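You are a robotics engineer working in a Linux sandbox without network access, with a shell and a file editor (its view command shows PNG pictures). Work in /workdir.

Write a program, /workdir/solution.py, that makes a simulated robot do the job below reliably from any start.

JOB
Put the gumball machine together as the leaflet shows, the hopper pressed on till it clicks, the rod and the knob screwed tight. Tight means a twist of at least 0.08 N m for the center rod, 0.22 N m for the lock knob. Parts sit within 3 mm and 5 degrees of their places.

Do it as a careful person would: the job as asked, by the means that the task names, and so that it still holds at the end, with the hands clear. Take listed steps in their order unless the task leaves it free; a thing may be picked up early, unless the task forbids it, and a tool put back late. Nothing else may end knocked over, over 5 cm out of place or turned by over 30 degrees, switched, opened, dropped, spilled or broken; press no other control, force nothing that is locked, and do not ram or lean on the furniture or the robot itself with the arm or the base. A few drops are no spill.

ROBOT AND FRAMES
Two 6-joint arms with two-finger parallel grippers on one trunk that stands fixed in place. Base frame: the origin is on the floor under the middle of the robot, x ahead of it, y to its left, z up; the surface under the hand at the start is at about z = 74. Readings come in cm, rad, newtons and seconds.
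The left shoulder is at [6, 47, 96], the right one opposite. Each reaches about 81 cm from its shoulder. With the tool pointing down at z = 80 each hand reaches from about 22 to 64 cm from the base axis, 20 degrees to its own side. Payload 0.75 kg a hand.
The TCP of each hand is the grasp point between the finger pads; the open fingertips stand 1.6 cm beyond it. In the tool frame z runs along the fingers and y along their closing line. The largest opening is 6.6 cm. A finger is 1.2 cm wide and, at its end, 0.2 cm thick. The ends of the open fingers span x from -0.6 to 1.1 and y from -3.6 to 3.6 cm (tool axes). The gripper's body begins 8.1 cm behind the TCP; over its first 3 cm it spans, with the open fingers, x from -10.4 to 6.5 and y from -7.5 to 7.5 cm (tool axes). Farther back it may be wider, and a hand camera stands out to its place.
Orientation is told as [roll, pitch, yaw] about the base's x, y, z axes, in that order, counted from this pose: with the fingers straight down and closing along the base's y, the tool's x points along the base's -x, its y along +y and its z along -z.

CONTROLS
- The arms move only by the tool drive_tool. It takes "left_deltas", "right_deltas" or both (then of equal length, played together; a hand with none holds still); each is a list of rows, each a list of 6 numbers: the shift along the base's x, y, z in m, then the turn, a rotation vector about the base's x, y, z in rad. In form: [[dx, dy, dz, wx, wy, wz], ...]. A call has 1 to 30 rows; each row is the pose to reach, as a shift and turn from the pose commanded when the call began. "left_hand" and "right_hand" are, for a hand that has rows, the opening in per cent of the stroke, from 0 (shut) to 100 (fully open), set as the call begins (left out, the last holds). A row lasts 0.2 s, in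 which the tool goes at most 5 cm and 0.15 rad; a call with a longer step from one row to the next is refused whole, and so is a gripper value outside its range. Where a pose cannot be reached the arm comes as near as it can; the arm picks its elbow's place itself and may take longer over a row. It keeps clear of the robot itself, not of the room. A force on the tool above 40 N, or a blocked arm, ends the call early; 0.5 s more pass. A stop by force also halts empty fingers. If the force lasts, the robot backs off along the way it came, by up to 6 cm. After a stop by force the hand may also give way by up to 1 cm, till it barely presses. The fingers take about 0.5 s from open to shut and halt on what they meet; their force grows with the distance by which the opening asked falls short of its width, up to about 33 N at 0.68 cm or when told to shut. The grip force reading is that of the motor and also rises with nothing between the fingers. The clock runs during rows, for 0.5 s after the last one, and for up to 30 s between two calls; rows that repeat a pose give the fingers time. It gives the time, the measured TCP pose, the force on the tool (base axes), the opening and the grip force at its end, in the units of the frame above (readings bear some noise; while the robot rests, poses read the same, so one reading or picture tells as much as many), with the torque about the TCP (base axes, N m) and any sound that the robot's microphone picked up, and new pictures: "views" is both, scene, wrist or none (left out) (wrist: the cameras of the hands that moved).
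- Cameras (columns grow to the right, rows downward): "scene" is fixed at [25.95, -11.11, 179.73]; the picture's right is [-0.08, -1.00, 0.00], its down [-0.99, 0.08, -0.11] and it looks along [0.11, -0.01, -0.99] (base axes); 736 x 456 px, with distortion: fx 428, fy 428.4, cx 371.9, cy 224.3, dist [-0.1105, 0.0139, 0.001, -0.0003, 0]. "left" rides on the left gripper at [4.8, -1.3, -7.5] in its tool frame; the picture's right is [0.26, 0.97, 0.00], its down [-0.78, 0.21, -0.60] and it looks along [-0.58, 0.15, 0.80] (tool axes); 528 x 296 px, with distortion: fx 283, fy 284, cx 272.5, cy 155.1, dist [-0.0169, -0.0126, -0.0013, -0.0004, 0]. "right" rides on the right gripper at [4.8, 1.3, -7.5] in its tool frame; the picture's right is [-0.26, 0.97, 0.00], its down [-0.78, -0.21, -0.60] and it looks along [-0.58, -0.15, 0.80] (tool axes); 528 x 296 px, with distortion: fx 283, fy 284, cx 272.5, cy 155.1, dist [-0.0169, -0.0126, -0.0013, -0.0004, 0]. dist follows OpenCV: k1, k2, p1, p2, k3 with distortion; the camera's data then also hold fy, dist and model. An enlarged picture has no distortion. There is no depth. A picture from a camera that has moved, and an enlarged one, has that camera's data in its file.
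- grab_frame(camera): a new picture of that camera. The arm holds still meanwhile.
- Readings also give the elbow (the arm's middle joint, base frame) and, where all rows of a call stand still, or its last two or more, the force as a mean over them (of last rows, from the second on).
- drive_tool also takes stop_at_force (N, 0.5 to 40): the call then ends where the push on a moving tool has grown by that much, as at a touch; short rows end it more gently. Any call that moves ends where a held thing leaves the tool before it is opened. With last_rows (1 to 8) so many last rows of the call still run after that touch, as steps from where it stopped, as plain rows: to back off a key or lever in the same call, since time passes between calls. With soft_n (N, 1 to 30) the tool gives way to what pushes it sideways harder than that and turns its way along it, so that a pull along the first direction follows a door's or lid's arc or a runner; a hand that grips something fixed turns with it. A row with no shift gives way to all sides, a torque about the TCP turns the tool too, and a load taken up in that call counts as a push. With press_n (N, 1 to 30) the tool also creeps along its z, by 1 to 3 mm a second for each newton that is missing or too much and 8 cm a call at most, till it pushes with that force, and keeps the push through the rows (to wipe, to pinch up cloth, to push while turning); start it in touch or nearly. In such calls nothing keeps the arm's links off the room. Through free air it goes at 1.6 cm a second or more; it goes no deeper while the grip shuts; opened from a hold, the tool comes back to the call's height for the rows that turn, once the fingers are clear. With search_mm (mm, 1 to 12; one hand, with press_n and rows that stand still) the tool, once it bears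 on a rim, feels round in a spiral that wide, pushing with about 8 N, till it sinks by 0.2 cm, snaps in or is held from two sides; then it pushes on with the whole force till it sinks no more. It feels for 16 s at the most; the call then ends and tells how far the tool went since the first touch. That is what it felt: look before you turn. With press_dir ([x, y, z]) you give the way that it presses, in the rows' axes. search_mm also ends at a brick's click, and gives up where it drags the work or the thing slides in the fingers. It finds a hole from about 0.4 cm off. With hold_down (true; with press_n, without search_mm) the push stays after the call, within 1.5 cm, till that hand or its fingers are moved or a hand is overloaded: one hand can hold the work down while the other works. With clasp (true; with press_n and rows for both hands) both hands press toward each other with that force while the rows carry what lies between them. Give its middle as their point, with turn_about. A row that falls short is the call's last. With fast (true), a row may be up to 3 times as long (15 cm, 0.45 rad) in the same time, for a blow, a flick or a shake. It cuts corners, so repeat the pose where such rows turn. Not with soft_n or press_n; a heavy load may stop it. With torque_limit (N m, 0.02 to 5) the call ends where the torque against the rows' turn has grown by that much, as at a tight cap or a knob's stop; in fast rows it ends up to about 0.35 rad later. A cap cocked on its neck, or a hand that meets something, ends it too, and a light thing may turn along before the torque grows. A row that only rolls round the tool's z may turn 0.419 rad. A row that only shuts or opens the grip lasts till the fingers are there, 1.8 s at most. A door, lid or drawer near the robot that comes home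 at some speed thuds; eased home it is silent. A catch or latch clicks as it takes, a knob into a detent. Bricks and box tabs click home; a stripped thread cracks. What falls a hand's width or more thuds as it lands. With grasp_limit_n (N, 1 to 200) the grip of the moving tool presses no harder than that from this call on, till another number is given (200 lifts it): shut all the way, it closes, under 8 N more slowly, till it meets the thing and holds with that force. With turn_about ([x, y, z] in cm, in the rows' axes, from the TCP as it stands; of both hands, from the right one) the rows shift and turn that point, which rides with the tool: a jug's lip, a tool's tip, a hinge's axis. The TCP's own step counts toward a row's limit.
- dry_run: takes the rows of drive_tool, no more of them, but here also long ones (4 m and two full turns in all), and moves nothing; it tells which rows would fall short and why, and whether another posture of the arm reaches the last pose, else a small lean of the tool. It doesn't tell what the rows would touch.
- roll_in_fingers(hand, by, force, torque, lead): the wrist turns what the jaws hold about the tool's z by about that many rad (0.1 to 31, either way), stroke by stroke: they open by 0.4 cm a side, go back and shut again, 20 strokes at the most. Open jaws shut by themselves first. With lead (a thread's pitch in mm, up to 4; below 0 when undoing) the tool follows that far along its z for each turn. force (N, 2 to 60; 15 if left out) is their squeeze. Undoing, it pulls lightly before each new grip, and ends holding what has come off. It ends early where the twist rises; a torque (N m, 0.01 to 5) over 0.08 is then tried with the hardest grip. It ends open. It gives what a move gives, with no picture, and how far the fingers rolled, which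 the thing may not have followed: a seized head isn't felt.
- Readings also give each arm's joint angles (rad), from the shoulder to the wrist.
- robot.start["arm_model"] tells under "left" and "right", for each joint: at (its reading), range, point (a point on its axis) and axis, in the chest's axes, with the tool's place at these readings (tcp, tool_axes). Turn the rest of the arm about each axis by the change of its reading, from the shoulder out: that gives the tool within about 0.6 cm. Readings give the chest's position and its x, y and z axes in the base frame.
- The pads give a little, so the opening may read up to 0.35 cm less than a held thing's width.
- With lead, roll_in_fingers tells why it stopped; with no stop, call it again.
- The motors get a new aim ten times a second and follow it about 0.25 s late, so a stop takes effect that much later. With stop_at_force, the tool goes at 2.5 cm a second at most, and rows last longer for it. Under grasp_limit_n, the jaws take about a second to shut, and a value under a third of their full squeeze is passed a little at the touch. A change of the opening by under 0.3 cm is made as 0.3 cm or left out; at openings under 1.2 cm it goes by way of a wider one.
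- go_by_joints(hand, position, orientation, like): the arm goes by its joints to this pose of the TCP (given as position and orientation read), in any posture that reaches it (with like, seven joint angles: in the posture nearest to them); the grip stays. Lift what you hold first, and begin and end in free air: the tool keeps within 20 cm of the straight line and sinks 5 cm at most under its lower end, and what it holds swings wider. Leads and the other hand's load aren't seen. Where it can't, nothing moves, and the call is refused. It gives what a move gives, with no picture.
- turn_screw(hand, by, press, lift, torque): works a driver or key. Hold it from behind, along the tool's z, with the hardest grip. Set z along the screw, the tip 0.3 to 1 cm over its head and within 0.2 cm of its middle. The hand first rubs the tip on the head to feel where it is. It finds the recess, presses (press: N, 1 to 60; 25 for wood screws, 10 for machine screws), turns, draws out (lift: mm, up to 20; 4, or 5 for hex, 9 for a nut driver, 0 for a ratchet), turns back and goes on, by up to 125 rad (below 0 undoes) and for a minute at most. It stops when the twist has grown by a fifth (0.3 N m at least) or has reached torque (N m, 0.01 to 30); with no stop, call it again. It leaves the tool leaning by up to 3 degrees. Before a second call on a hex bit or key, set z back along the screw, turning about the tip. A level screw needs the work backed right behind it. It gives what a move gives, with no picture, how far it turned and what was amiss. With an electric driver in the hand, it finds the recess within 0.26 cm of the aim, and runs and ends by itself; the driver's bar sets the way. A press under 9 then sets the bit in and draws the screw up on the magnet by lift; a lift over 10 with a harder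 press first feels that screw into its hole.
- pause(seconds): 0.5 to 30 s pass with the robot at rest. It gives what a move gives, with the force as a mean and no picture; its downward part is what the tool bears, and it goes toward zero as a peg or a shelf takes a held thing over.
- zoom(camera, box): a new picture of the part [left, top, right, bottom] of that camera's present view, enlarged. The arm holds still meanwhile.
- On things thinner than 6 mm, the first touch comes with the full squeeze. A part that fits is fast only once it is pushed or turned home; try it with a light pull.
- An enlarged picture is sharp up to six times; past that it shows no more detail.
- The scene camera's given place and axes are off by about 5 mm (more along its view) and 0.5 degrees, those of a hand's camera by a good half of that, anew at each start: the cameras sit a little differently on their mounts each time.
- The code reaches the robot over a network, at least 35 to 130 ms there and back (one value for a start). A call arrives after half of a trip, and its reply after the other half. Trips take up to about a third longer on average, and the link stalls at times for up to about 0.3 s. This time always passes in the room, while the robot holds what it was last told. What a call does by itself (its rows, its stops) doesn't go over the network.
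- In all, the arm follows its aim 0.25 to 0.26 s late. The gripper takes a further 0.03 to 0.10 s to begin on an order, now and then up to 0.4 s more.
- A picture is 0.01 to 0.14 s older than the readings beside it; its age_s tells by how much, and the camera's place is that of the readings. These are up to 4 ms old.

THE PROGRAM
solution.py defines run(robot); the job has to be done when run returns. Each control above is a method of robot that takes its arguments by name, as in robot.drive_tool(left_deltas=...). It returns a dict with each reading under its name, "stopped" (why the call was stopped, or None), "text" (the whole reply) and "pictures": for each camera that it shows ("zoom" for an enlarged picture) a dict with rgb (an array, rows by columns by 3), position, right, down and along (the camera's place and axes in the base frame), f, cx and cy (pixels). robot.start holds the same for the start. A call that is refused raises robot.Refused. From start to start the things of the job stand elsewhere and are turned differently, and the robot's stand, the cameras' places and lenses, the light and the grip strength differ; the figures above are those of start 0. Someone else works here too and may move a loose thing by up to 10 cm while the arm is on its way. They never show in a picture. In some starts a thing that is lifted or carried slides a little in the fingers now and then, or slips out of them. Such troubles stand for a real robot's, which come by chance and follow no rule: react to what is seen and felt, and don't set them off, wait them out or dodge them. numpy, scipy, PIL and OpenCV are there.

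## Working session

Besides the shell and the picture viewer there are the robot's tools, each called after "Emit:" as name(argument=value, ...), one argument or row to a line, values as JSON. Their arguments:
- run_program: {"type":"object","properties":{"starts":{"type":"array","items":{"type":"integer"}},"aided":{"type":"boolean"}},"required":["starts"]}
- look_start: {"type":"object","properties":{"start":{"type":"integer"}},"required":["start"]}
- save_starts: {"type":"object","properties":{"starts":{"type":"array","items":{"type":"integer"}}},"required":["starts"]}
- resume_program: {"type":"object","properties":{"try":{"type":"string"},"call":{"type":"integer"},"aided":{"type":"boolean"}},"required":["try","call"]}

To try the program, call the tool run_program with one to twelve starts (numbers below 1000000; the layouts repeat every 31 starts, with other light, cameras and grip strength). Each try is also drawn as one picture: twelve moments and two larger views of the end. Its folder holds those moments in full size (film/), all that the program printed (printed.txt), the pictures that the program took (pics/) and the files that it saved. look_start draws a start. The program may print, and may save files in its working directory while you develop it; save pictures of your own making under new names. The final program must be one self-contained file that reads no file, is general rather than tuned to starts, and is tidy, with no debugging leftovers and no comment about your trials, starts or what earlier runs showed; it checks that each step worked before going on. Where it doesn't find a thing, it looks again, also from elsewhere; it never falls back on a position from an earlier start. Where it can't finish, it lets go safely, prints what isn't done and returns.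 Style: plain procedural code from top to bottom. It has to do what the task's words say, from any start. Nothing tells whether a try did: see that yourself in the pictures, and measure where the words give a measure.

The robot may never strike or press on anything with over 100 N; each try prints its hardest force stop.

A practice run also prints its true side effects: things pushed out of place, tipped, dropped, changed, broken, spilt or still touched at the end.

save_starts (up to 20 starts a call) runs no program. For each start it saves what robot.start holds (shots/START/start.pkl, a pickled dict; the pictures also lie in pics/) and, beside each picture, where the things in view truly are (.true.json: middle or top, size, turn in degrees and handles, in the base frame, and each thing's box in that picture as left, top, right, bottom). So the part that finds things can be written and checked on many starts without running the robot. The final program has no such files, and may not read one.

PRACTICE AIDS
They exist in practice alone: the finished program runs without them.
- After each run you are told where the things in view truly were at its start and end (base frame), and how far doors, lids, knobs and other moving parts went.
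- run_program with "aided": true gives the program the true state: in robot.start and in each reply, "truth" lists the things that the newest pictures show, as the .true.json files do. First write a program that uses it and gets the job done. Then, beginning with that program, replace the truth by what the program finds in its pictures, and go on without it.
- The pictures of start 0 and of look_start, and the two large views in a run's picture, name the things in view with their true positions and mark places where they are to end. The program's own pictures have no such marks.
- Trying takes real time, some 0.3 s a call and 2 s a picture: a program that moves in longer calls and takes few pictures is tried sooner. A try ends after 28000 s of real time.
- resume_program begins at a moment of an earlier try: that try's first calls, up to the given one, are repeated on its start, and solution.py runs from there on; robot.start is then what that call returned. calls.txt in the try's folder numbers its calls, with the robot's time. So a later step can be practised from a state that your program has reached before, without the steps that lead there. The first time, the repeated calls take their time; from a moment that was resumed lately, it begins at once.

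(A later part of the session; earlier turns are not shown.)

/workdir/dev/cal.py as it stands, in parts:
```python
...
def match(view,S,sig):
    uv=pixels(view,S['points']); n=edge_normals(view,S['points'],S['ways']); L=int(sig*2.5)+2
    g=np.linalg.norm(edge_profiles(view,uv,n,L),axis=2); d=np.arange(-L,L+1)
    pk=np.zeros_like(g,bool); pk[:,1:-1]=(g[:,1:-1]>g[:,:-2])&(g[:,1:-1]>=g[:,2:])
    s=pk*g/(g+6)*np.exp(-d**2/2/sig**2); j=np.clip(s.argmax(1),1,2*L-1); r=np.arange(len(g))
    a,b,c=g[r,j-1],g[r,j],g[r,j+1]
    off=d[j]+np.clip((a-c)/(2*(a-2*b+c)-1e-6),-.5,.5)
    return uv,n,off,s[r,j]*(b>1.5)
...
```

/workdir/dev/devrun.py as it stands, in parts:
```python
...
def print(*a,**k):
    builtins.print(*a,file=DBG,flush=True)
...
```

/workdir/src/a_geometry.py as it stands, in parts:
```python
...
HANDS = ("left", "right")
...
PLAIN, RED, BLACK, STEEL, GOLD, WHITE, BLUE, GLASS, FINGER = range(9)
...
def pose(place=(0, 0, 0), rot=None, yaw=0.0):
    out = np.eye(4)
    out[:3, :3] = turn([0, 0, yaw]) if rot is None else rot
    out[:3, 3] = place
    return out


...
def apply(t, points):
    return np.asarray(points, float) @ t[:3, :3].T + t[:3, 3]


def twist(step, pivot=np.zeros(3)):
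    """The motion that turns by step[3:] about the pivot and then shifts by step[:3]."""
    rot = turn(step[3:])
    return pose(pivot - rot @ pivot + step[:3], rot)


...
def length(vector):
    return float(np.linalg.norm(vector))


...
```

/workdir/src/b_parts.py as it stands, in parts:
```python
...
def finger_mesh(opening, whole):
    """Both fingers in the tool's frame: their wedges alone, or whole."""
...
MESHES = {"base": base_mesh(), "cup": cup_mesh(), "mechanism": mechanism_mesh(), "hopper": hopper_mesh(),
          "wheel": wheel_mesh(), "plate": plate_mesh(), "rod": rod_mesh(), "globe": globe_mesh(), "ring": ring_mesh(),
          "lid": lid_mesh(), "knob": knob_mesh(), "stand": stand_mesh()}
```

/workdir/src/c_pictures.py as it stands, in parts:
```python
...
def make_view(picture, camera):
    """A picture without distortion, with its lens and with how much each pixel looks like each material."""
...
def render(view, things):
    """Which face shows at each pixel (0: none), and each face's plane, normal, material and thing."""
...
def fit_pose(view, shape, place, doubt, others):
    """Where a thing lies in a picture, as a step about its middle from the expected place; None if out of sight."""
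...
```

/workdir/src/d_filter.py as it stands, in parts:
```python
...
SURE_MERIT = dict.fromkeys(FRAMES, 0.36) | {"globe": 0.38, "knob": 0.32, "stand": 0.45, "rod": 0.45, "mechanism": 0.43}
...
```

```bash
cd /workdir; grep -h -B14 "^   over" runs/083_start104/dbg.txt | cut -c1-200 | head -120
```

```text
   obs100 #173 right cup n455 m0.57 s1 [-0.4 -0.2  0.2 -0.1  0.1  0. ]
   pick miss [ 0.3  0.1  0.1 -0.1 -0.   0. ]
   width cup 4.88
   obs101 #180 right cup n398 m0.57 s0 [-0.4 -0.6  0.5  0.2  0.5  0.1]
   obs102 #180 right cup n398 m0.58 s0 [-0.4 -0.6  0.5  0.2  0.6  0.1]
   obs103 #180 right cup n398 m0.57 s0 [-0.4 -0.6  0.5  0.2  0.5  0.1]
T 307.4
CHECKPOINT cup_held 180
   obs104 #184 right cup n436 m0.52 s0 [-0.  -0.   0.  -0.3 -0.1  0. ]
   obs105 #184 right cup n437 m0.52 s0 [-0.  -0.   0.1 -0.4 -0.1 -0. ]
   obs106 #184 right cup n436 m0.52 s0 [-0.  -0.   0.  -0.3 -0.1  0. ]
   obs107 #184 right base n127 m0.73 s1 [-1.1  0.5  0.9  0.1  0.1 -0.3]
   obs108 #185 left base n286 m0.59 s12 [ 5.  -5.2  0.6 -0.   0.4  0.7]
   obs109 #185 left cup n198 m0.53 s3 [ 0.8 -4.3 -0.4 -0.1  0.1 -0.3]
   over cup [ 0.6 -0.7 61.4 -0.4 -0.2 -0.4] TRUE [ 0.8 -0.2] foot 10.4 yaw 180 tilt 1 w 4.88
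--
   width mechanism 2.3
   obs155 #234 right mechanism n351 m0.64 s0 [-0.9  0.   1.4  0.1  0.5  0.3]
   obs156 #234 right mechanism n351 m0.64 s0 [-0.9  0.   1.4  0.1  0.5  0.3]
   obs157 #234 right mechanism n351 m0.64 s0 [-0.9  0.   1.4  0.1  0.5  0.3]
T 385.3
CHECKPOINT mechanism_held 234
   obs158 #237 right mechanism n356 m0.59 s0 [-0.2 -0.4  0.7  0.7 -0.   0.1]
   obs159 #237 right mechanism n357 m0.59 s0 [-0.2 -0.4  0.7  0.7 -0.   0.1]
   obs160 #237 right mechanism n356 m0.59 s0 [-0.2 -0.4  0.7  0.7 -0.   0.1]
   obs161 #237 right cup n258 m0.35 s3 [ 0.5  1.7 -3.2 -0.1  0.1 -0.4]
   obs162 #237 right base n166 m0.72 s1 [-1.2  1.1 -0.1  0.  -0.1  0. ]
   obs163 #238 left base n401 m0.61 s7 [ 0.5 -5.7 -2.3  0.   0.  -0.2]
   obs164 #238 left cup n114 m0.30 s8 [ 1.2 -9.3 -5.5  0.3  0.2  0.1]
   obs165 #238 left mechanism n256 m0.71 s6 [ 1.2  2.8 -1.3  0.   0.  -0.3]
   over mechanism [ 0.1  1.2 66.8  0.5 -0.2  0. ] TRUE [-5.1  1.2] foot 11.1 yaw 1 tilt 1 w 2.3
--
   obs257 #350 right hopper n337 m0.64 s0 [ 0.   0.1  0.1 -0.1 -0.1  0.2]
   obs258 #350 right hopper n338 m0.64 s0 [ 0.   0.1  0.1 -0.1 -0.   0.2]
   obs259 #351 left hopper n330 m0.51 s3 [-0.2 -3.5 -3.2  0.3  0.7 -0.2]
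   plug [np.float64(0.59), np.float64(0.18)] ([30.0, -10.4, 114.0], -63.0) -63
   obs260 #358 right hopper n355 m0.66 s0 [-0.   0.  -0.   0.1 -0.1 -0. ]
   obs261 #358 right hopper n358 m0.66 s0 [-0.   0.  -0.   0.1 -0.2 -0.1]
   obs262 #358 right hopper n355 m0.66 s0 [-0.   0.  -0.   0.1 -0.1 -0. ]
   obs263 #358 right mechanism none
   obs264 #358 right cup none
   obs265 #358 right base none
   obs266 #359 left base n272 m0.57 s7 [ 2.9 -3.7  3.1 -0.  -0.1 -0.1]
   obs267 #359 left cup n74 m0.13 s0 [ 0.  -1.4 -0.5 -0.   0.  -0. ]
   obs268 #359 left mechanism n97 m0.59 s6 [ 0.4  2.3  0.2  0.  -0.2  0.1]
   obs269 #359 left hopper n291 m0.62 s2 [ 1.4 -1.4  0.  -0.1 -0.1 -0.3]
   over hopper [-1.   1.9 24.3 -0.3  0.3 -0.3] TRUE [-0.1  0. ] foot 10.8 yaw 0 tilt 1 w 0.94
--
T 690.0
CHECKPOINT wheel_held 439
   obs352 #443 right wheel n543 m0.63 s0 [-0.5 -0.1  1.  -0.   0.  -0. ]
   obs353 #443 right wheel n544 m0.63 s0 [-0.5 -0.1  1.  -0.   0.  -0. ]
   obs354 #443 right wheel n543 m0.63 s0 [-0.5 -0.1  1.  -0.   0.  -0. ]
   obs355 #443 right hopper n111 m0.58 s14 [-6.6 -5.  -0.9 -0.2  0.1 -1.2]
   obs356 #443 right mechanism none
   obs357 #443 right cup none
   obs358 #443 right base none
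   obs359 #444 left base n167 m0.61 s5 [-0.4 -4.8 -0.6 -0.2  0.   0.1]
   obs360 #444 left cup none
   obs361 #444 left mechanism n41 m0.48 s1 [ 0.1  1.8  1.1  0.  -0.  -0.1]
   obs362 #444 left hopper n359 m0.66 s1 [-0.  -1.3 -1.   0.1  0.1  0.1]
   obs363 #444 left wheel n150 m0.63 s1 [ 0.2 -2.  -1.4 -0.  -0.1 -0. ]
   over wheel [ 6.3  5.  63.9  0.1 -0.5  0.4] TRUE [0.6 0.5] foot 15.9 yaw 61 tilt 0 w 2.02
--
   obs469 #547 right plate n332 m0.54 s0 [-0.4 -0.   0.7  0.   0.1 -0.1]
   obs470 #547 right plate n331 m0.54 s0 [-0.4 -0.   0.7  0.   0.1 -0.1]
   obs471 #547 right plate n332 m0.54 s0 [-0.4 -0.   0.7  0.   0.1 -0.1]
   obs472 #547 right wheel n196 m0.55 s0 [-1.   0.   0.8  0.   0.1  0.1]
   obs473 #547 right hopper n149 m0.83 s1 [ 0.2  0.  -0.4 -0.1  0.  -0.2]
   obs474 #547 right mechanism none
   obs475 #547 right cup none
   obs476 #547 right base none
   obs477 #548 left base n195 m0.61 s3 [ 0.7 -2.  -1.4  0.1 -0.   0.4]
   obs478 #548 left cup none
   obs479 #548 left mechanism n43 m0.52 s1 [ 0.3  2.6  1.4 -0.   0.  -0. ]
   obs480 #548 left hopper n250 m0.63 s1 [-0.1 -1.  -0.4 -0.1  0.1 -0. ]
   obs481 #548 left wheel n46 m0.47 s2 [ 0.   3.2  1.3 -0.1  0.1 -0. ]
   obs482 #548 left plate n125 m0.65 s0 [ 0.2 -1.  -0.4 -0.1  0.2 -0. ]
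   over plate [ 0.5 -1.2 46.2  0.3 -0.4 -0.5] TRUE [-0.2 -0.1] foot 15.0 yaw -2 tilt 0 w 3.28
--
   obs569 #613 right rod n363 m0.73 s0 [ 0.6  0.  -0.4  0.2  0.5 -0.1]
   obs570 #613 right plate none
   obs571 #613 right wheel none
   obs572 #613 right hopper n48 m0.83 s0 [-0.2 -0.5 -0.8 -0.  -0.   0.1]
   obs573 #613 right mechanism none
   obs574 #613 right cup none
   obs575 #613 right base none
   obs576 #614 left base n145 m0.62 s2 [ 0.6 -1.9 -1.7  0.1 -0.   0.4]
   obs577 #614 left cup none
   obs578 #614 left mechanism n29 m0.43 s0 [ 0.2  1.6  1.  -0.   0.  -0. ]
   obs579 #614 left hopper n232 m0.62 s0 [-0.1 -0.2 -0.1 -0.   0.  -0.1]
   obs580 #614 left wheel none
   obs581 #614 left plate n36 m0.44 s0 [-0.1 -0.6 -0.1  0.   0.   0. ]
   obs582 #614 left rod n88 m0.81 s1 [ 0.4  0.8 -0.  -0.   0.5  0.2]
   over rod [ 0.   3.2 32.1  0.7  0.4 -0.2] TRUE [0.  0.2] foot 16.0 yaw 151 tilt 1 w 1.28
--
   obs711 #805 right plate n77 m0.10 s1 [ 0.1 -0.2 -0.9 -0.   0.   1.1]
   obs712 #805 right wheel n17 m0.09 s0 [ 0.2 -0.1 -1.2 -0.   0.   0.1]
   obs713 #805 right hopper n150 m0.30 s4 [ 0.1 -0.3 -1.  -0.1  0.   1.9]
   obs714 #805 right mechanism none
   obs715 #805 right cup none
   obs716 #805 right base none
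   obs717 #806 left base n161 m0.61 s7 [ 0.3 -1.6 -1.   0.1 -0.   2.6]
   obs718 #806 left cup none
   obs719 #806 left mechanism n26 m0.48 s1 [ 0.2  2.   0.6  0.   0.  -0.1]
   obs720 #806 left hopper n213 m0.59 s0 [ 0.   0.4  0.1 -0.   0.  -0.1]
   obs721 #806 left wheel none
   obs722 #806 left plate n18 m0.58 s0 [-0.  -0.7 -0.2  0.   0.   0. ]
   obs723 #806 left rod n165 m0.72 s11 [ 0.6  0.1  0.3 -0.  -0.  -2.8]
   obs724 #806 left globe n33 m0.62 s0 [ 0.   0.8 -0.9  0.  -0.   0. ]
   over globe [ -1.4   0.9 149.2   0.3   0.4   0.2] TRUE [-0.1  0.1] foot 24.5 yaw 39 tilt 0 w 0.27
--
   obs834 #872 right wheel none
   obs835 #872 right hopper n77 m0.25 s0 [ 0.2 -0.1 -0.7 -0.   0.   0.4]
   obs836 #872 right mechanism none
   obs837 #872 right cup none
   obs838 #872 right base none
   obs839 #873 left base n108 m0.60 s2 [-0.9 -0.8 -1.8  0.1  0.1  0.6]
   obs840 #873 left cup none
   obs841 #873 left mechanism n94 m0.53 s1 [ 0.1  2.   1.4 -0.   0.1 -0.1]
```

```bash
cd /workdir; cat dev/py; cat dev/sh.py | head -40; cat > dev/shiftsim.py <<'EOF'
import sys,pickle,re,glob,numpy as np,cv2
from multiprocessing import Pool
src=''.join(open(f).read() for f in sorted(glob.glob('src/*.py')))
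exec(compile(src,'src','exec'))
def mkview(o):
    v=o['view']; rgb=cv2.imdecode(v['jpg'],1)
    P=v['pose']
    w=make_view(dict(rgb=rgb,f=v['f'],cx=v['centre'][0],cy=v['centre'][1],right=P[:3,0],down=P[:3,1],along=P[:3,2],position=P[:3,3]),v['camera'])
    return w
def job(run):
    L=pickle.load(open(run+'/log.pkl','rb')); obs=L['obs']; lines=open(run+'/dbg.txt').read().split('\n'); out=[]
    for i,l in enumerate(lines):
        if l.startswith('   over '):
            part=l.split()[1]
            ks=[]; j=i-1
            while lines[j].startswith('   obs') or 'SLID' in lines[j]:
                m=re.match(r'   obs(\d+) #(\d+) (\w+) (\w+)',lines[j]); j-=1
                if m: ks.append((int(m[1]),int(m[2]),m[3],m[4]))
            c=max(k[1] for k in ks)
            for k,call_,cam,name in ks:
                if name=='base' and cam=='left' and call_==c:
                    o=obs[k]
                    if not o['fit']: continue
                    view=mkview(o); fr=o['frames']
                    def root(n):
                        while o['parent'].get(n) not in (None,'table','left','right'): n=o['parent'][n]
                        return n
                    res=[]
                    for d in (1.5,2.5,4,6,9):
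                        for a in range(0,360,45):
                            sh=pose([d*np.cos(np.radians(a+10)),d*np.sin(np.radians(a+10)),0])
                            others=[(MESHES[n],(sh if root(n)=='base' else pose())@fr[n]) for n in MESHES if n!='base' and (root(n)=='base' or n==part)]
                            f=fit_pose(view,MESHES['base'],sh@o['before'],o['doubt']+1e-8*np.eye(6),others)
                            if f:
                                err=length((sh[:3,3]+f['step'][:3]-o['fit']['step'][:3])[:2])
                                res.append((d,a,f['merit'],f['surprise'],f['count'],err))
                    out.append((run,part,o['fit']['merit'],o['fit']['count'],res))
    return out
if __name__=='__main__':
    R=sum(Pool(6).map(job,sorted(glob.glob('runs/083_*'))),[])
    pickle.dump(R,open('/tmp/shift.pkl','wb'))
EOF
nproc; time dev/py dev/shiftsim.py
```

```text
#!/bin/bash
PYTHONPATH=$PYTHONPATH:/workdir/dev exec python3 "$@"
from load import *
a=sys.argv; show(a[1],eval(a[2]),**eval('dict(%s)'%(a[3] if len(a)>3 else '')))
2
real	2m6.990s
user	4m5.615s
sys	0m2.513s
```

```bash
cd /workdir; cat > /tmp/an.py <<'EOF'
import pickle,numpy as np
R=pickle.load(open('/tmp/shift.pkl','rb'))
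for part in 'cup mechanism hopper wheel plate rod globe ring lid knob'.split():
    rs=[r for r in R if r[1]==part]
    print(part,'true',np.sort([r[2] for r in rs]).round(2),'n',min(r[3] for r in rs))
    bad=np.array([x for r in rs for x in r[4] if x[5]>0.8 and x[3]<40])
    print('    wrong: total',sum(len(r[4]) for r in rs),[(t,int((bad[:,2]>t).sum())) for t in (.3,.36,.4,.45,.5)],np.sort(bad[:,2])[::-1][:6].round(2))
EOF
python3 /tmp/an.py
```

```text
cup true [0.58 0.59 0.6  0.62 0.63 0.63 0.64 0.64 0.66 0.66 0.67 0.73] n 266
    wrong: total 480 [(0.3, 138), (0.36, 92), (0.4, 62), (0.45, 26), (0.5, 5)] [0.52 0.51 0.51 0.51 0.5  0.49]
mechanism true [0.55 0.55 0.56 0.57 0.59 0.59 0.61 0.61 0.61 0.61 0.62 0.63] n 341
    wrong: total 480 [(0.3, 76), (0.36, 38), (0.4, 18), (0.45, 4), (0.5, 1)] [0.51 0.46 0.45 0.45 0.44 0.44]
hopper true [0.52 0.54 0.55 0.57 0.57 0.59 0.6  0.61 0.64 0.64 0.65 0.66] n 266
    wrong: total 480 [(0.3, 72), (0.36, 32), (0.4, 13), (0.45, 0), (0.5, 0)] [0.44 0.43 0.43 0.43 0.42 0.42]
wheel true [0.53 0.54 0.57 0.58 0.59 0.61 0.61 0.63 0.65 0.66 0.66 0.67] n 167
    wrong: total 479 [(0.3, 108), (0.36, 68), (0.4, 45), (0.45, 14), (0.5, 3)] [0.53 0.52 0.52 0.5  0.48 0.48]
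plate true [0.52 0.54 0.55 0.57 0.59 0.61 0.61 0.61 0.65 0.65 0.66 0.68] n 189
    wrong: total 480 [(0.3, 107), (0.36, 67), (0.4, 42), (0.45, 13), (0.5, 2)] [0.53 0.53 0.49 0.48 0.48 0.48]
rod true [0.52 0.56 0.6  0.62 0.62 0.65 0.66 0.67 0.68 0.69 0.74 0.74] n 118
    wrong: total 480 [(0.3, 104), (0.36, 65), (0.4, 46), (0.45, 12), (0.5, 1)] [0.53 0.5  0.49 0.49 0.48 0.47]
globe true [0.55 0.57 0.59 0.6  0.61 0.62 0.64 0.65 0.65 0.67 0.71 0.73] n 140
    wrong: total 480 [(0.3, 108), (0.36, 68), (0.4, 43), (0.45, 11), (0.5, 0)] [0.49 0.48 0.47 0.47 0.47 0.47]
ring true [0.5  0.53 0.55 0.55 0.56 0.58 0.58 0.58 0.6  0.61 0.62 0.73] n 68
    wrong: total 453 [(0.3, 90), (0.36, 37), (0.4, 25), (0.45, 11), (0.5, 1)] [0.5  0.5  0.49 0.49 0.48 0.47]
lid true [0.56 0.56 0.58 0.58 0.63 0.65 0.68 0.69 0.71 0.73 0.73] n 15
    wrong: total 311 [(0.3, 40), (0.36, 18), (0.4, 12), (0.45, 8), (0.5, 2)] [0.64 0.54 0.49 0.49 0.46 0.46]
knob true [0.55 0.62 0.63 0.65 0.65 0.65 0.67 0.7  0.7  0.71 0.71 0.74] n 15
    wrong: total 324 [(0.3, 44), (0.36, 22), (0.4, 14), (0.45, 7), (0.5, 3)] [0.6  0.52 0.51 0.49 0.49 0.48]
```

```bash
cd /workdir; python3 - <<'EOF'
s=open('dev/shiftsim.py').read()
s=s.replace("""                    res=[]
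""","""                    res=[]
                    def red(sh,step):
                        M=twist(step,apply(sh@o['before'],MESHES['base']['middle']))@sh
                        things=[(MESHES[n],M@fr[n]) for n in MESHES if root(n)=='base']
                        k=len(things)
                        things+=[(MESHES[n],fr[n]) for n in MESHES if root(n)!='base']+[(finger_mesh(o['width'][h],True),fr[h]) for h in HANDS]
                        d=render(view,things)
                        m=((d['colours']==RED)&(d['owners']<k))[d['index']]
                        m=cv2.erode(m.astype(np.uint8),np.ones((5,5)))>0
                        return (view['looks'][RED][m]>0.3).mean() if m.sum()>100 else np.nan
""").replace("res.append((d,a,f['merit'],f['surprise'],f['count'],err))","res.append((d,a,f['merit'],f['surprise'],f['count'],err,red(sh,f['step']) if f['merit']>0.3 else 0))").replace("o['fit']['count'],res))","o['fit']['count'],res,red(pose(),o['fit']['step'])))").replace("Pool(6)","Pool(2)")
open('dev/shiftsim.py','w').write(s)
EOF
time dev/py dev/shiftsim.py; cat > /tmp/an.py <<'EOF'
import pickle,numpy as np
R=pickle.load(open('/tmp/shift.pkl','rb'))
for part in 'cup mechanism hopper wheel plate rod globe ring lid knob'.split():
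    rs=[r for r in R if r[1]==part]
    print(part,'true red',np.sort([r[5] for r in rs]).round(2))
    bad=np.array([x for r in rs for x in r[4] if x[5]>0.8 and x[3]<40 and x[2]>.36])
    print('    wrong: total',len(bad),[(t,int((bad[:,6]>t).sum())) for t in (.7,.8,.85,.9,.95)],[(round(b[6],2),round(b[5],1)) for b in bad[np.argsort(-bad[:,6])][:6].tolist()])
EOF
python3 /tmp/an.py
```

```text
cup true red [1. 1. 1. 1. 1. 1. 1. 1. 1. 1. 1. 1.]
    wrong: total 92 [(0.7, 92), (0.8, 91), (0.85, 87), (0.9, 72), (0.95, 58)] [(1.0, 1.4), (1.0, 1.3), (1.0, 1.2), (1.0, 1.5), (1.0, 1.7), (1.0, 1.8)]
mechanism true red [0.99 1.   1.   1.   1.   1.   1.   1.   1.   1.   1.   1.  ]
    wrong: total 38 [(0.7, 38), (0.8, 38), (0.85, 38), (0.9, 36), (0.95, 29)] [(1.0, 1.1), (1.0, 0.9), (1.0, 1.9), (1.0, 1.7), (0.99, 1.0), (0.99, 2.7)]
hopper true red [0.99 0.99 0.99 1.   1.   1.   1.   1.   1.   1.   1.   1.  ]
    wrong: total 32 [(0.7, 32), (0.8, 31), (0.85, 26), (0.9, 20), (0.95, 10)] [(1.0, 0.9), (1.0, 2.2), (1.0, 1.8), (1.0, 1.3), (0.99, 3.0), (0.99, 2.1)]
wheel true red [1. 1. 1. 1. 1. 1. 1. 1. 1. 1. 1. 1.]
    wrong: total 68 [(0.7, 67), (0.8, 62), (0.85, 55), (0.9, 34), (0.95, 23)] [(1.0, 1.0), (1.0, 2.8), (1.0, 2.0), (1.0, 1.8), (1.0, 1.5), (1.0, 1.7)]
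plate true red [1. 1. 1. 1. 1. 1. 1. 1. 1. 1. 1. 1.]
    wrong: total 67 [(0.7, 66), (0.8, 57), (0.85, 52), (0.9, 37), (0.95, 22)] [(0.99, 0.8), (0.99, 2.1), (0.99, 1.3), (0.99, 2.7), (0.99, 1.9), (0.98, 2.0)]
rod true red [1. 1. 1. 1. 1. 1. 1. 1. 1. 1. 1. 1.]
    wrong: total 65 [(0.7, 64), (0.8, 59), (0.85, 44), (0.9, 33), (0.95, 16)] [(1.0, 1.2), (1.0, 2.2), (1.0, 2.2), (0.99, 2.2), (0.99, 2.2), (0.99, 1.4)]
globe true red [1. 1. 1. 1. 1. 1. 1. 1. 1. 1. 1. 1.]
    wrong: total 68 [(0.7, 67), (0.8, 63), (0.85, 51), (0.9, 40), (0.95, 19)] [(1.0, 1.1), (1.0, 1.0), (1.0, 0.9), (1.0, 1.0), (1.0, 2.2), (1.0, 1.6)]
ring true red [0.95 0.96 0.96 0.96 0.97 0.97 0.97 0.97 0.99 0.99 0.99 1.  ]
    wrong: total 37 [(0.7, 36), (0.8, 35), (0.85, 34), (0.9, 27), (0.95, 13)] [(0.99, 0.9), (0.98, 1.0), (0.98, 1.0), (0.98, 0.9), (0.98, 1.2), (0.97, 1.3)]
lid true red [0.93 0.93 0.94 0.95 0.95 0.96 0.96 0.96 0.96 0.97 0.97]
    wrong: total 18 [(0.7, 12), (0.8, 9), (0.85, 7), (0.9, 4), (0.95, 0)] [(0.92, 2.2), (0.91, 0.8), (0.91, 2.0), (0.91, 1.3), (0.89, 1.0), (0.87, 1.4)]
knob true red [0.94 0.95 0.96 0.96 0.96 0.97 0.97 0.97 0.97 0.98 0.98 0.98]
    wrong: total 22 [(0.7, 19), (0.8, 19), (0.85, 16), (0.9, 14), (0.95, 1)] [(0.95, 1.0), (0.94, 1.2), (0.94, 0.9), (0.93, 1.1), (0.93, 1.3), (0.93, 1.1)]
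real	2m15.216s
user	4m18.832s
sys	0m1.795s
```

```bash
cd /workdir; cat > dev/shiftsim2.py <<'EOF'
import sys,pickle,re,glob,numpy as np,cv2
from multiprocessing import Pool
from shiftsim import *
def job(run):
    L=pickle.load(open(run+'/log.pkl','rb')); obs=L['obs']; lines=open(run+'/dbg.txt').read().split('\n'); out=[]
    for i,l in enumerate(lines):
        if l.startswith('   over '):
            part=l.split()[1]
            ks=[]; j=i-1
            while lines[j].startswith('   obs') or 'SLID' in lines[j]:
                m=re.match(r'   obs(\d+) #(\d+) (\w+) (\w+)',lines[j]); j-=1
                if m: ks.append((int(m[1]),int(m[2]),m[3],m[4]))
            c=max(k[1] for k in ks)
            for k,call_,cam,name in ks:
                if name=='base' and cam=='left' and call_==c:
                    o=obs[k]
                    view=mkview(o); fr=o['frames']
                    def root(n):
                        while o['parent'].get(n) not in (None,'table','left','right'): n=o['parent'][n]
                        return n
                    D=(o['doubt'] if o['fit'] else np.diag([.3,.3,.3,.01,.01,.025])**2)+1e-8*np.eye(6)
                    def fit(n,sh,D):
                        others=[(MESHES[m],(sh if root(m)=='base' else pose())@fr[m]) for m in MESHES if m!=n and (root(m)=='base' or m==part)]
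                        f=fit_pose(view,MESHES[n],sh@fr[n],D,others)
                        return f,(twist(f['step'],apply(sh@fr[n],MESHES[n]['middle']))@sh if f else sh)
                    small=np.diag([.08,.08,.08,.004,.004,.015])**2
                    def whole(sh,D):
                        fs={}
                        for n in ['base','hopper','rod','globe','lid']:
                            if root(n)=='base':
                                f,M=fit(n,sh,D)
                                if f:
                                    fs[n]=(f['merit'],f['count'],f['surprise'])
                                    if f['merit']>SURE_MERIT[n] and f['surprise']<40 and f['count']>40: sh,D=M,small
                        return fs,sh
                    fs0,M0=whole(pose(),D)
                    res=[]
                    rng=np.random.default_rng(k)
                    for t in range(25):
                        d,a=(0,0) if t==0 else (rng.uniform(1.5,10),rng.uniform(0,6.28))
                        sh=pose([d*np.cos(a),d*np.sin(a),0])
                        fs,M=whole(sh,D) if t else (fs0,M0)
                        err=length((apply(M,fr['base'][:3,3])-apply(M0,fr['base'][:3,3]))[:2])
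                        far=None
                        if any(v[0]>SURE_MERIT[n] and v[2]<40 for n,v in fs.items()):
                            n='hopper' if 'hopper' in fs else 'base'
                            f,M2=fit(n,sh,D+np.diag([4,4,0,0,0,.03])**2)
                            fs2,M3=whole(M2,D)
                            far=(fs2,length((apply(M3,fr['base'][:3,3])-apply(M,fr['base'][:3,3]))[:2]))
                        res.append((d,err,fs,far))
                    out.append((run,part,res))
    return out
if __name__=='__main__':
    R=sum(Pool(2).map(job,sorted(glob.glob('runs/083_*'))),[])
    pickle.dump(R,open('/tmp/shift2.pkl','wb'))
EOF
time dev/py dev/shiftsim2.py; cat > /tmp/an.py <<'EOF'
import pickle,numpy as np
R=pickle.load(open('/tmp/shift2.pkl','rb'))
def mean(fs,names=('base','hopper','rod','lid')):
    v=np.array([x for n,x in fs.items() if n in names]).reshape(-1,3)
    return (v[:,0]*(v[:,2]<40))@v[:,1]/max(v[:,1].sum(),1)
for part in 'cup mechanism hopper wheel plate rod globe ring lid knob'.split():
    rs=[r for r in R if r[1]==part]
    print(part,'true',np.sort([mean(r[2][0][2]) for r in rs]).round(2),'rival gain',np.max([mean(r[2][0][3][0])-mean(r[2][0][2]) for r in rs]).round(2))
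    bad=[x for r in rs for x in r[2][1:] if x[1]>0.8 and x[3]]
    m=np.array([mean(x[2]) for x in bad]); g=np.array([mean(x[3][0])-mean(x[2]) for x in bad])
    print('    wrong accepted now',len(bad),'of',24*len(rs),[(t,int((m>t).sum())) for t in (.36,.4,.45,.5)],'rival misses',int((g<.04).sum()),'both',int(((g<.04)&(m>.4)).sum()))
EOF
python3 /tmp/an.py
```

```text
cup true [0.57 0.58 0.59 0.59 0.62 0.63 0.63 0.63 0.64 0.66 0.66 0.72] rival gain 0.01
    wrong accepted now 43 of 288 [(0.36, 43), (0.4, 31), (0.45, 19), (0.5, 1)] rival misses 0 both 0
mechanism true [0.51 0.53 0.53 0.55 0.55 0.56 0.56 0.56 0.57 0.58 0.6  0.63] rival gain 0.02
    wrong accepted now 6 of 288 [(0.36, 6), (0.4, 4), (0.45, 1), (0.5, 0)] rival misses 0 both 0
hopper true [0.48 0.53 0.55 0.56 0.56 0.58 0.58 0.58 0.63 0.64 0.64 0.65] rival gain 0.01
    wrong accepted now 13 of 288 [(0.36, 13), (0.4, 6), (0.45, 0), (0.5, 0)] rival misses 0 both 0
wheel true [0.58 0.59 0.59 0.6  0.63 0.63 0.63 0.64 0.65 0.65 0.65 0.69] rival gain 0.01
    wrong accepted now 24 of 288 [(0.36, 19), (0.4, 12), (0.45, 3), (0.5, 1)] rival misses 0 both 0
plate true [0.55 0.55 0.56 0.58 0.59 0.59 0.61 0.61 0.62 0.64 0.65 0.66] rival gain 0.01
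    wrong accepted now 26 of 288 [(0.36, 6), (0.4, 3), (0.45, 0), (0.5, 0)] rival misses 0 both 0
rod true [0.58 0.58 0.58 0.58 0.6  0.6  0.61 0.61 0.62 0.64 0.64 0.68] rival gain 0.01
    wrong accepted now 25 of 288 [(0.36, 4), (0.4, 2), (0.45, 0), (0.5, 0)] rival misses 0 both 0
globe true [0.59 0.61 0.63 0.63 0.64 0.64 0.65 0.65 0.69 0.7  0.7  0.7 ] rival gain 0.01
    wrong accepted now 86 of 288 [(0.36, 27), (0.4, 11), (0.45, 2), (0.5, 2)] rival misses 0 both 0
ring true [0.48 0.49 0.5  0.51 0.52 0.52 0.53 0.53 0.56 0.57 0.59 0.62] rival gain 0.03
    wrong accepted now 109 of 288 [(0.36, 8), (0.4, 4), (0.45, 0), (0.5, 0)] rival misses 0 both 0
lid true [0.41 0.42 0.43 0.44 0.45 0.45 0.45 0.46 0.46 0.47 0.47 0.49] rival gain 0.03
    wrong accepted now 27 of 288 [(0.36, 0), (0.4, 0), (0.45, 0), (0.5, 0)] rival misses 2 both 0
knob true [0.47 0.47 0.48 0.48 0.49 0.5  0.51 0.51 0.52 0.53 0.54 0.54] rival gain 0.01
    wrong accepted now 16 of 288 [(0.36, 0), (0.4, 0), (0.45, 0), (0.5, 0)] rival misses 4 both 0
real	4m11.316s
user	8m2.023s
sys	0m4.004s
```

```bash
cd /workdir; grep -l "machine isn't" runs/*/dbg.txt runs/*/printed.txt 2>/dev/null | while read f; do echo $f $(grep "machine isn't" $f | cut -d: -f1 | tr '\n' ' '); done; grep -h "   lost" runs/0[678]*/dbg.txt | sort | uniq -c | sort -rn | head -30; grep -n "def astray" -A8 src/*.py; cat src/e_moving.py
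```

```text
runs/068_start39/dbg.txt hopper
runs/085_start1006/printed.txt cup
     21    lost ['mechanism']
     18    lost ['lid']
     10    lost ['wheel']
     10    lost ['knob']
     10    lost ['globe']
      6    lost ['plate']
      5    lost ['ring', 'mechanism']
      5    lost ['cup']
      4    lost ['rod']
      4    lost ['ring']
      4    lost ['knob', 'globe']
      4    lost ['base']
      3    lost ['hopper']
src/e_moving.py:177:def astray(world, name, how):
src/e_moving.py-178-    """Notes that a part has to be looked for, and gives the trouble to raise."""
src/e_moving.py-179-    world["astray"].add(name)
src/e_moving.py-180-    return Trouble(f"the {name} {how}")
src/e_moving.py-181-
src/e_moving.py-182-
src/e_moving.py-183-def fix_aim(world, hand):
src/e_moving.py-184-    """Has the robot command exactly the pose that this program takes for the commanded one, if it can."""
src/e_moving.py-185-    aim = forward(hand, world["aim"][hand])[0]
# ---------------------------------------------------------------- moving

SPAN = 59.7
FULL_OPENING = 6.6
SLACK = np.array([0.0035, 0.014, 0.008, 0.0045, 0.0045, 0.0045])
BACK_OFF = np.array([0.015, 0.05, 0.03, 0.03, 0.03, 0.03])
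# The rounded box about each part: half its two sizes, the radius that is added all round, and its height.
BODIES = {"base": (5.0, 5.0, 0.3, 9.0), "cup": (2.5, 2.4, 0, 3.8), "mechanism": (2.8, 1.9, 0, 4.5),
          "hopper": (5.2, 5.2, 0, 5.0), "wheel": (0, 0, 3.4, 2.5), "plate": (0, 0, 3.4, 1.6),
          "rod": (0, 0, 0.8, 11.0), "globe": (0, 0, 6.0, 9.6), "ring": (0, 0, 4.4, 1.2),
          "lid": (0, 0, 4.85, 3.1), "knob": (0, 0, 1.4, 2.1), "stand": (2.6, 2.6, 0, 2.5)}
PLINTH = (6.4, 6.4, 0, 1.1)
TOLLS = dict.fromkeys(BODIES, 5.0) | {"rod": 20.0, "globe": 8.0, "hopper": 7.0}
HAND_POINTS = np.vstack([np.mgrid[-3:3:3j, -7.5:7.5:7j, -12:-8.1:2j].reshape(3, -1).T,
                         np.mgrid[3:6.8:2j, -3.5:3.5:3j, -11:-7.3:2j].reshape(3, -1).T,
                         np.mgrid[-10.4:-5:3j, -4:4:4j, -11:-8.1:2j].reshape(3, -1).T,
                         np.mgrid[-14:-11:2j, -4:4:4j, -16:-11:2j].reshape(3, -1).T,
                         np.mgrid[-4:4:3j, -4:4:3j, -26:-14:4j].reshape(3, -1).T])


class Trouble(Exception):
    pass


def hand_points(width):
    sections = ((1.5, -0.15, 0.85, 0.2), (0, -0.7, 1.2, 0.85), (-1.6, -1.3, 1.5, 1.55), (-3.3, -1.9, 1.8, 2.3),
                (-5.3, -2.7, 3.2, 2.9))
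    fingers = [(x, side * (width / 2 + y), z) for side in (1, -1) for z, x0, x1, thick in sections
               for x in (x0, x1) for y in (0, thick)]
    return np.vstack([HAND_POINTS, fingers])


def arm_points(hand, tool, points):
    """These points of the tool, and points on the underside of the forearm, when the tool has this pose."""
    joints, wrist = joints_for(hand, tool), SHOULDER[hand] + wrist_of(hand, tool)
    axes = turn([0, 0, joints[0]])
    elbow = SHOULDER[hand] + axes @ turn([0, joints[1], 0]) @ LINKS[1]
    line = np.linspace(wrist, elbow, 8) - 4.5 * UP
    return np.vstack([apply(tool, points), line + 3.5 * axes[:, 1], line, line - 3.5 * axes[:, 1]])


def obstacles(world, without=(), fixed=()):
    """The things that stand in the room, each as its pose, the rounded box about it and the cost of moving it away."""
    names = [name for name in BODIES
             if name in world["local"] and name not in without and world["parent"][name] not in HANDS]
    movable = set(loose(world)) - {*fixed, *world["stuck"]}
    return ([(*body_of(name, placed(world, name)), TOLLS[name] if name in movable else np.inf) for name in names]
            + [(placed(world, "base"), PLINTH, np.inf) for name in names if name == "base"])


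def tipped(place):
    return tilt_of(place) > 0.5


def top_of(name, place):
    return apply(place, MESHES[name]["points"])[:, 2].max()


def body_of(name, place):
    """A part's pose and the rounded box about it. For a part that lies tipped over that is an upright drum."""
    if tipped(place):
        x, y, _ = apply(place, MESHES[name]["middle"])
        return pose([x, y, TABLE_Z]), (0, 0, MESHES[name]["radius"], top_of(name, place) - TABLE_Z)
    return place, BODIES[name]


def loose(world):
    return [name for name in SEATS if world["parent"][name] == "table"]


def machine(world):
    return ["base"] + [name for name in SEATS if world["parent"][name] in MESHES]


def machine_top(world):
    return max(placed(world, name)[2, 3] + BODIES[name][3] for name in machine(world))


def in_base(world, name):
    return inverse(placed(world, "base")) @ placed(world, name)


def sideways_gap(thing, points):
    place, (x, y, radius, _) = thing[:2]
    local = np.abs((points[..., :2] - place[:2, 3]) @ turn([0, 0, yaw_of(place)])[:2, :2]) - [x, y]
    return np.linalg.norm(np.maximum(local, 0), axis=-1) + np.minimum(local.max(-1), 0) - radius


def gap_to(thing, points):
    return np.maximum(sideways_gap(thing, points), points[..., 2] - thing[0][2, 3] - thing[1][3]).min(-1)


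def clearance(world, things, points):
    """The least distance from these points to the things and to what leans behind the parts."""
    behind = (world["back"] + 0.3 * (points[:, 2] - TABLE_Z) - points[:, 0]).min()
    return min([behind] + [gap_to(thing, points) for thing in things])


def in_reach(hand, tool, span=SPAN):
    """Tells whether the joints allow this pose, and whether the hand stays clear of the robot's own stand in it."""
    joints, axis = joints_for(hand, tool), tool[:3, 3] - np.outer([0, 8, 14], tool[:3, 2])
    return (22 < length(wrist_of(hand, tool)) < span and joints[1] < 1.215 + 0.03 * (span - SPAN)
            and abs(joints[3]) < 1.2 and 0.2 < joints[4] < 2.1 and abs(joints[5]) < 2.6
            and ((axis[:, 0] > [21, 25.6, 22.5]) | (axis[:, 2] > [87, 93, 88])).all())


def heading(hand, point):
    return float(np.arctan2(point[1] - SHOULDER[hand][1], point[0] - SHOULDER[hand][0]))


def raised(t, height):
    return pose(UP * height) @ t


def joints_to(world, hand, goal):
    """The joint readings at which the tool truly is at the goal; a goal that is too far is drawn in."""
    goal = goal @ inverse(world["local"][hand])
    wrist = wrist_of(hand, goal)
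    too_far = max(1 - np.sqrt(max((SPAN + 0.3) ** 2 - wrist[2] ** 2, 1)) / length(wrist[:2]), 0)
    return joints_for(hand, pose(-too_far * wrist * [1, 1, 0]) @ goal) - world["offsets"][hand]


def percent(width):
    return float(np.clip(100 * width / FULL_OPENING, 0, 100))


def fine_path(hand, aims, scale):
    """These joint aims, without the first, and with more put in where a step would be too long for one row."""
    path = []
    for before, after in zip(aims, aims[1:]):
        step = difference(forward(hand, after)[0], forward(hand, before)[0])
        count = 1 + int(max(length(step[:3]) / 4.5, length(step[3:]) / 0.135) / scale)
        path += list(np.linspace(before, after, count + 1)[1:])
    return path


def drive(world, hand, aims, width=None, **options):
    """Plays a list of joint aims as rows, passing over those that the arm can't quite reach."""
    if width is not None:
        options[hand + "_hand"] = percent(width)
    for _ in range(14):
        aims = fine_path(hand, [world["aim"][hand]] + aims, 3 if options.get("fast") else 1)
        start = forward(hand, world["aim"][hand])[0]
        rows = [(difference(forward(hand, aim)[0], start) * [0.01, 0.01, 0.01, 1, 1, 1]).tolist() for aim in aims[:22]]
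        reply = call(world, "drive_tool", **{hand + "_deltas": rows}, **options)
        short = re.search(r"out of reach.*?row (\d+)", reply["text"])
        done = int(short[1]) if short else len(rows)
        world["aim"][hand], aims = aims[done - 1], aims[done:]
        if "force" in str(reply["stopped"]):
            world["bumps"].append(placed(world, hand))
            world["bias"][hand] = np.zeros(6)
        if short or reply["stopped"]:
            world["aim"][hand] = joints_for(hand, world["read"][hand]) + world["bias"][hand]
            fix_aim(world, hand)
        check_grip(world, hand, reply)
        if reply["stopped"] or not aims:
            return dict(reply, short=bool(short))
    raise Trouble(f"the {hand} hand can't reach where it should")


def move(world, hand, aims, **options):
    reply = drive(world, hand, aims, **options)
    if reply["stopped"]:
        raise Trouble(f"the {hand} hand was stopped on its way")
    return reply


def check_grip(world, hand, reply):
    name = world["held"].get(hand)
    if name and ("left the tool" in str(reply["stopped"]) or opening(world, hand) < 0.5 * world["width"]):
        del world["held"][hand]
        over_seat = length(in_base(world, name)[:2, 3]) < 6 and SEATS[name][0] in machine(world)
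        hang(world, name, SEATS[name][0] if over_seat else "table")
        raise astray(world, name, "slipped out of the fingers")


def astray(world, name, how):
    """Notes that a part has to be looked for, and gives the trouble to raise."""
    world["astray"].add(name)
    return Trouble(f"the {name} {how}")


def fix_aim(world, hand):
    """Has the robot command exactly the pose that this program takes for the commanded one, if it can."""
    aim = forward(hand, world["aim"][hand])[0]
    with suppress(world["robot"].Refused):
        call(world, "go_by_joints", hand=hand, position=aim[:3, 3].tolist(),
             orientation=Rotation.from_matrix(aim[:3, :3] @ DOWN).as_euler("xyz").tolist())


def glide(world, hand, goals, pace=3.5, free=True, **options):
    """Goes along straight lines through the goals.

    Each joint is led by the slack that its friction makes. A stretched arm is given time to lift its load.
    """
    joints, here, aims = joints_for(hand, world["read"][hand]), placed(world, hand), []
    for goal in goals:
        step, first, last = difference(goal, here), joints_to(world, hand, here), joints_to(world, hand, goal)
        lifting = (first[1] - last[1]) / 0.025 * (hand in world["held"]) * ramp(first[1], 0.5, 0.9)
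        turning = max(np.abs(last - first).max(), length(step[3:])) / 0.12
        count = 1 + int(max(length(step[:3]) / pace, turning, lifting))
        shares = np.arange(1, count + 1) / count
        if goal is goals[-1]:
            shares = np.r_[shares[:-1], 1 - np.array([0.45, 0.15, 0, 0]) / count]
        for share in shares:
            rot = forward(hand, first + share * (last - first) + world["offsets"][hand])[0] @ world["local"][hand]
            after = joints_to(world, hand, pose(here[:3, 3] + share * step[:3], rot[:3, :3]))
            world["way"][hand] = np.where(np.abs(after - joints) > 0.002, np.sign(after - joints), world["way"][hand])
            joints = after
            aims.append(joints + world["bias"][hand] + SLACK * world["way"][hand])
        here = goal
    if not move(world, hand, aims, **options)["short"] and free:
        world["bias"][hand] = world["bias"][hand] + 0.8 * (joints - joints_for(hand, world["read"][hand]))


def settle(world, hand, goal, point, tolerance, tries=8, scale=1.0):
    """Brings a point of the tool close to where the goal has it, coming each time from above and from the same side."""
    for attempt in range(tries):
        joints = joints_to(world, hand, goal)
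        way = np.where(joints_to(world, hand, raised(goal, -1)) - joints > 1e-3, 1.0, -1.0)
        way[[0, 3, 5]] = -1
        rest = joints + world["bias"][hand] + SLACK * way
        world["way"][hand] = way
        aims = [rest - way * BACK_OFF * scale * share for share in (1, 1, 1, 0.6, 0.3, 0.1, 0, 0)]
        if move(world, hand, aims)["short"]:
            break
        gain = 0.5 if attempt else 0.9
        world["bias"][hand] = world["bias"][hand] + gain * (joints - joints_for(hand, world["read"][hand]))
        miss = apply(placed(world, hand), point) - apply(goal, point)
        if max(length(miss[:2]) / tolerance, abs(miss[2]) / max(2 * tolerance, 0.12)) < max(1, (attempt - 1) / 2):
            break


def carried_points(world, hand):
    """Points of a hand and of what it holds, in the tool's frame."""
    points = hand_points(opening(world, hand))
    if hand in world["held"]:
        points = np.vstack([points, apply(inverse(placed(world, hand)), outline(world, world["held"][hand]))])
    return points


def travel(world, hand, goal, **options):
    """Goes up, over everything that stands on the way, and down to the goal."""
    if OUTWARD[hand] * heading(hand, placed(world, hand)[:3, 3]) > 0.65:
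        glide(world, hand, [side_pose(hand)], pace=4.2)
    here, points, things = placed(world, hand), carried_points(world, hand), obstacles(world)
    first, last = joints_to(world, hand, here), joints_to(world, hand, goal)
    height = min(here[2, 3], goal[2, 3])
    for share in np.linspace(0, 1, 25):
        rot = forward(hand, first + share * (last - first))[0][:3, :3]
        level = pose((here[:3, 3] + share * (goal[:3, 3] - here[:3, 3])) * [1, 1, 0], rot)
        while height < 112:
            spots = arm_points(hand, raised(level, height), points)
            if min([spots[:, 2].min() - TABLE_Z] + [gap_to(thing, spots) for thing in things]) > 2.2:
                break
            height += 0.5
    goals = [raised(end, height - end[2, 3]) for end in (here, goal) if end[2, 3] < height - 0.3]
    if here[2, 3] >= height - 0.3 and goals and length(difference(goal, here)[:2]) < 0.5:
        goals = []
    glide(world, hand, goals + [goal], **options)


def side_pose(hand, swing=0.43):
    return pose(SHOULDER[hand], yaw=OUTWARD[hand] * swing) @ pose([26.4, 0, 10], DOWN)


def park(world, hand):
    """Takes a hand to the side, with the arm swung to where it hides least of the work from the camera above."""
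    lens, here = world["lens"]["scene"], placed(world, hand)
    view = dict(lens, pose=camera_pose(lens), centre=np.array([lens["cx"], lens["cy"]]))
    work = GRID[30:190, 40:360]
    hidden = lambda swing: sampled(view, cover(view, arm_shapes(hand, side_pose(hand, swing))), work).mean()
    swing = min((0.43, 0.75, 1.05, 1.35, -0.5), key=lambda swing: hidden(swing) + 0.02 * abs(swing - 0.43))
    goals = [side_pose(hand, step) for step in (0.43, 0.9) if step < swing] + [side_pose(hand, swing)]
    if length(difference(goals[-1], here)[:3]) > 4:
        glide(world, hand, [raised(here, max(104 - here[2, 3], 0))] + goals, pace=4.2)
        fix_aim(world, hand)


def set_fingers(world, hand, width, rows=4, **options):
    return drive(world, hand, [world["aim"][hand]] * rows, width, **options)


def calibrate(world, hand):
    """Finds how the hand's camera sits, from the fingers in its own pictures."""
    for width in (FULL_OPENING, 3.0):
        set_fingers(world, hand, width)
        tips = [(x, y * (width / 2 + 2), z) for x, z in ((-1.5, 2), (2, -1)) for y in (1, -1)]
        observe(world, snap(world, hand, apply(placed(world, hand), tips)), hand)
    set_fingers(world, hand, FULL_OPENING)


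def view_pose(world, hand, name, yaw):
    """A free pose, turned as near to this yaw as can be, from which the hand's camera has a part in view."""
    things, points, eye = obstacles(world), hand_points(FULL_OPENING), world["mount"][hand][:3, 3]
    middle = apply(placed(world, name), MESHES[name]["middle"])
    nearest = 13 + 1.3 * MESHES[name]["radius"]
    towards = heading(hand, middle)
    yaws = towards + np.linspace(-2.4, 2.4, 17)
    choices = [(abs(wrap(way - yaw)) + 3 * lean + extra / 6, way, lean, nearest + extra)
               for way in np.r_[yaw, yaws] for lean in (0, 0.15, 0.3, 0.45) for extra in (0, 3, 6, 10, 15)]
    for _, way, lean, distance in sorted(choices):
        rot = leaning(way, lean)
        tool = pose(middle - rot @ (eye + distance * np.array([-0.47, -0.1 * eye[1], 0.87])), rot)
        if in_reach(hand, tool, SPAN - 1) and clearance(world, things, arm_points(hand, tool, points)) > 2.5:
            return tool
    raise Trouble(f"there is no place from which to look at the {name}")
```

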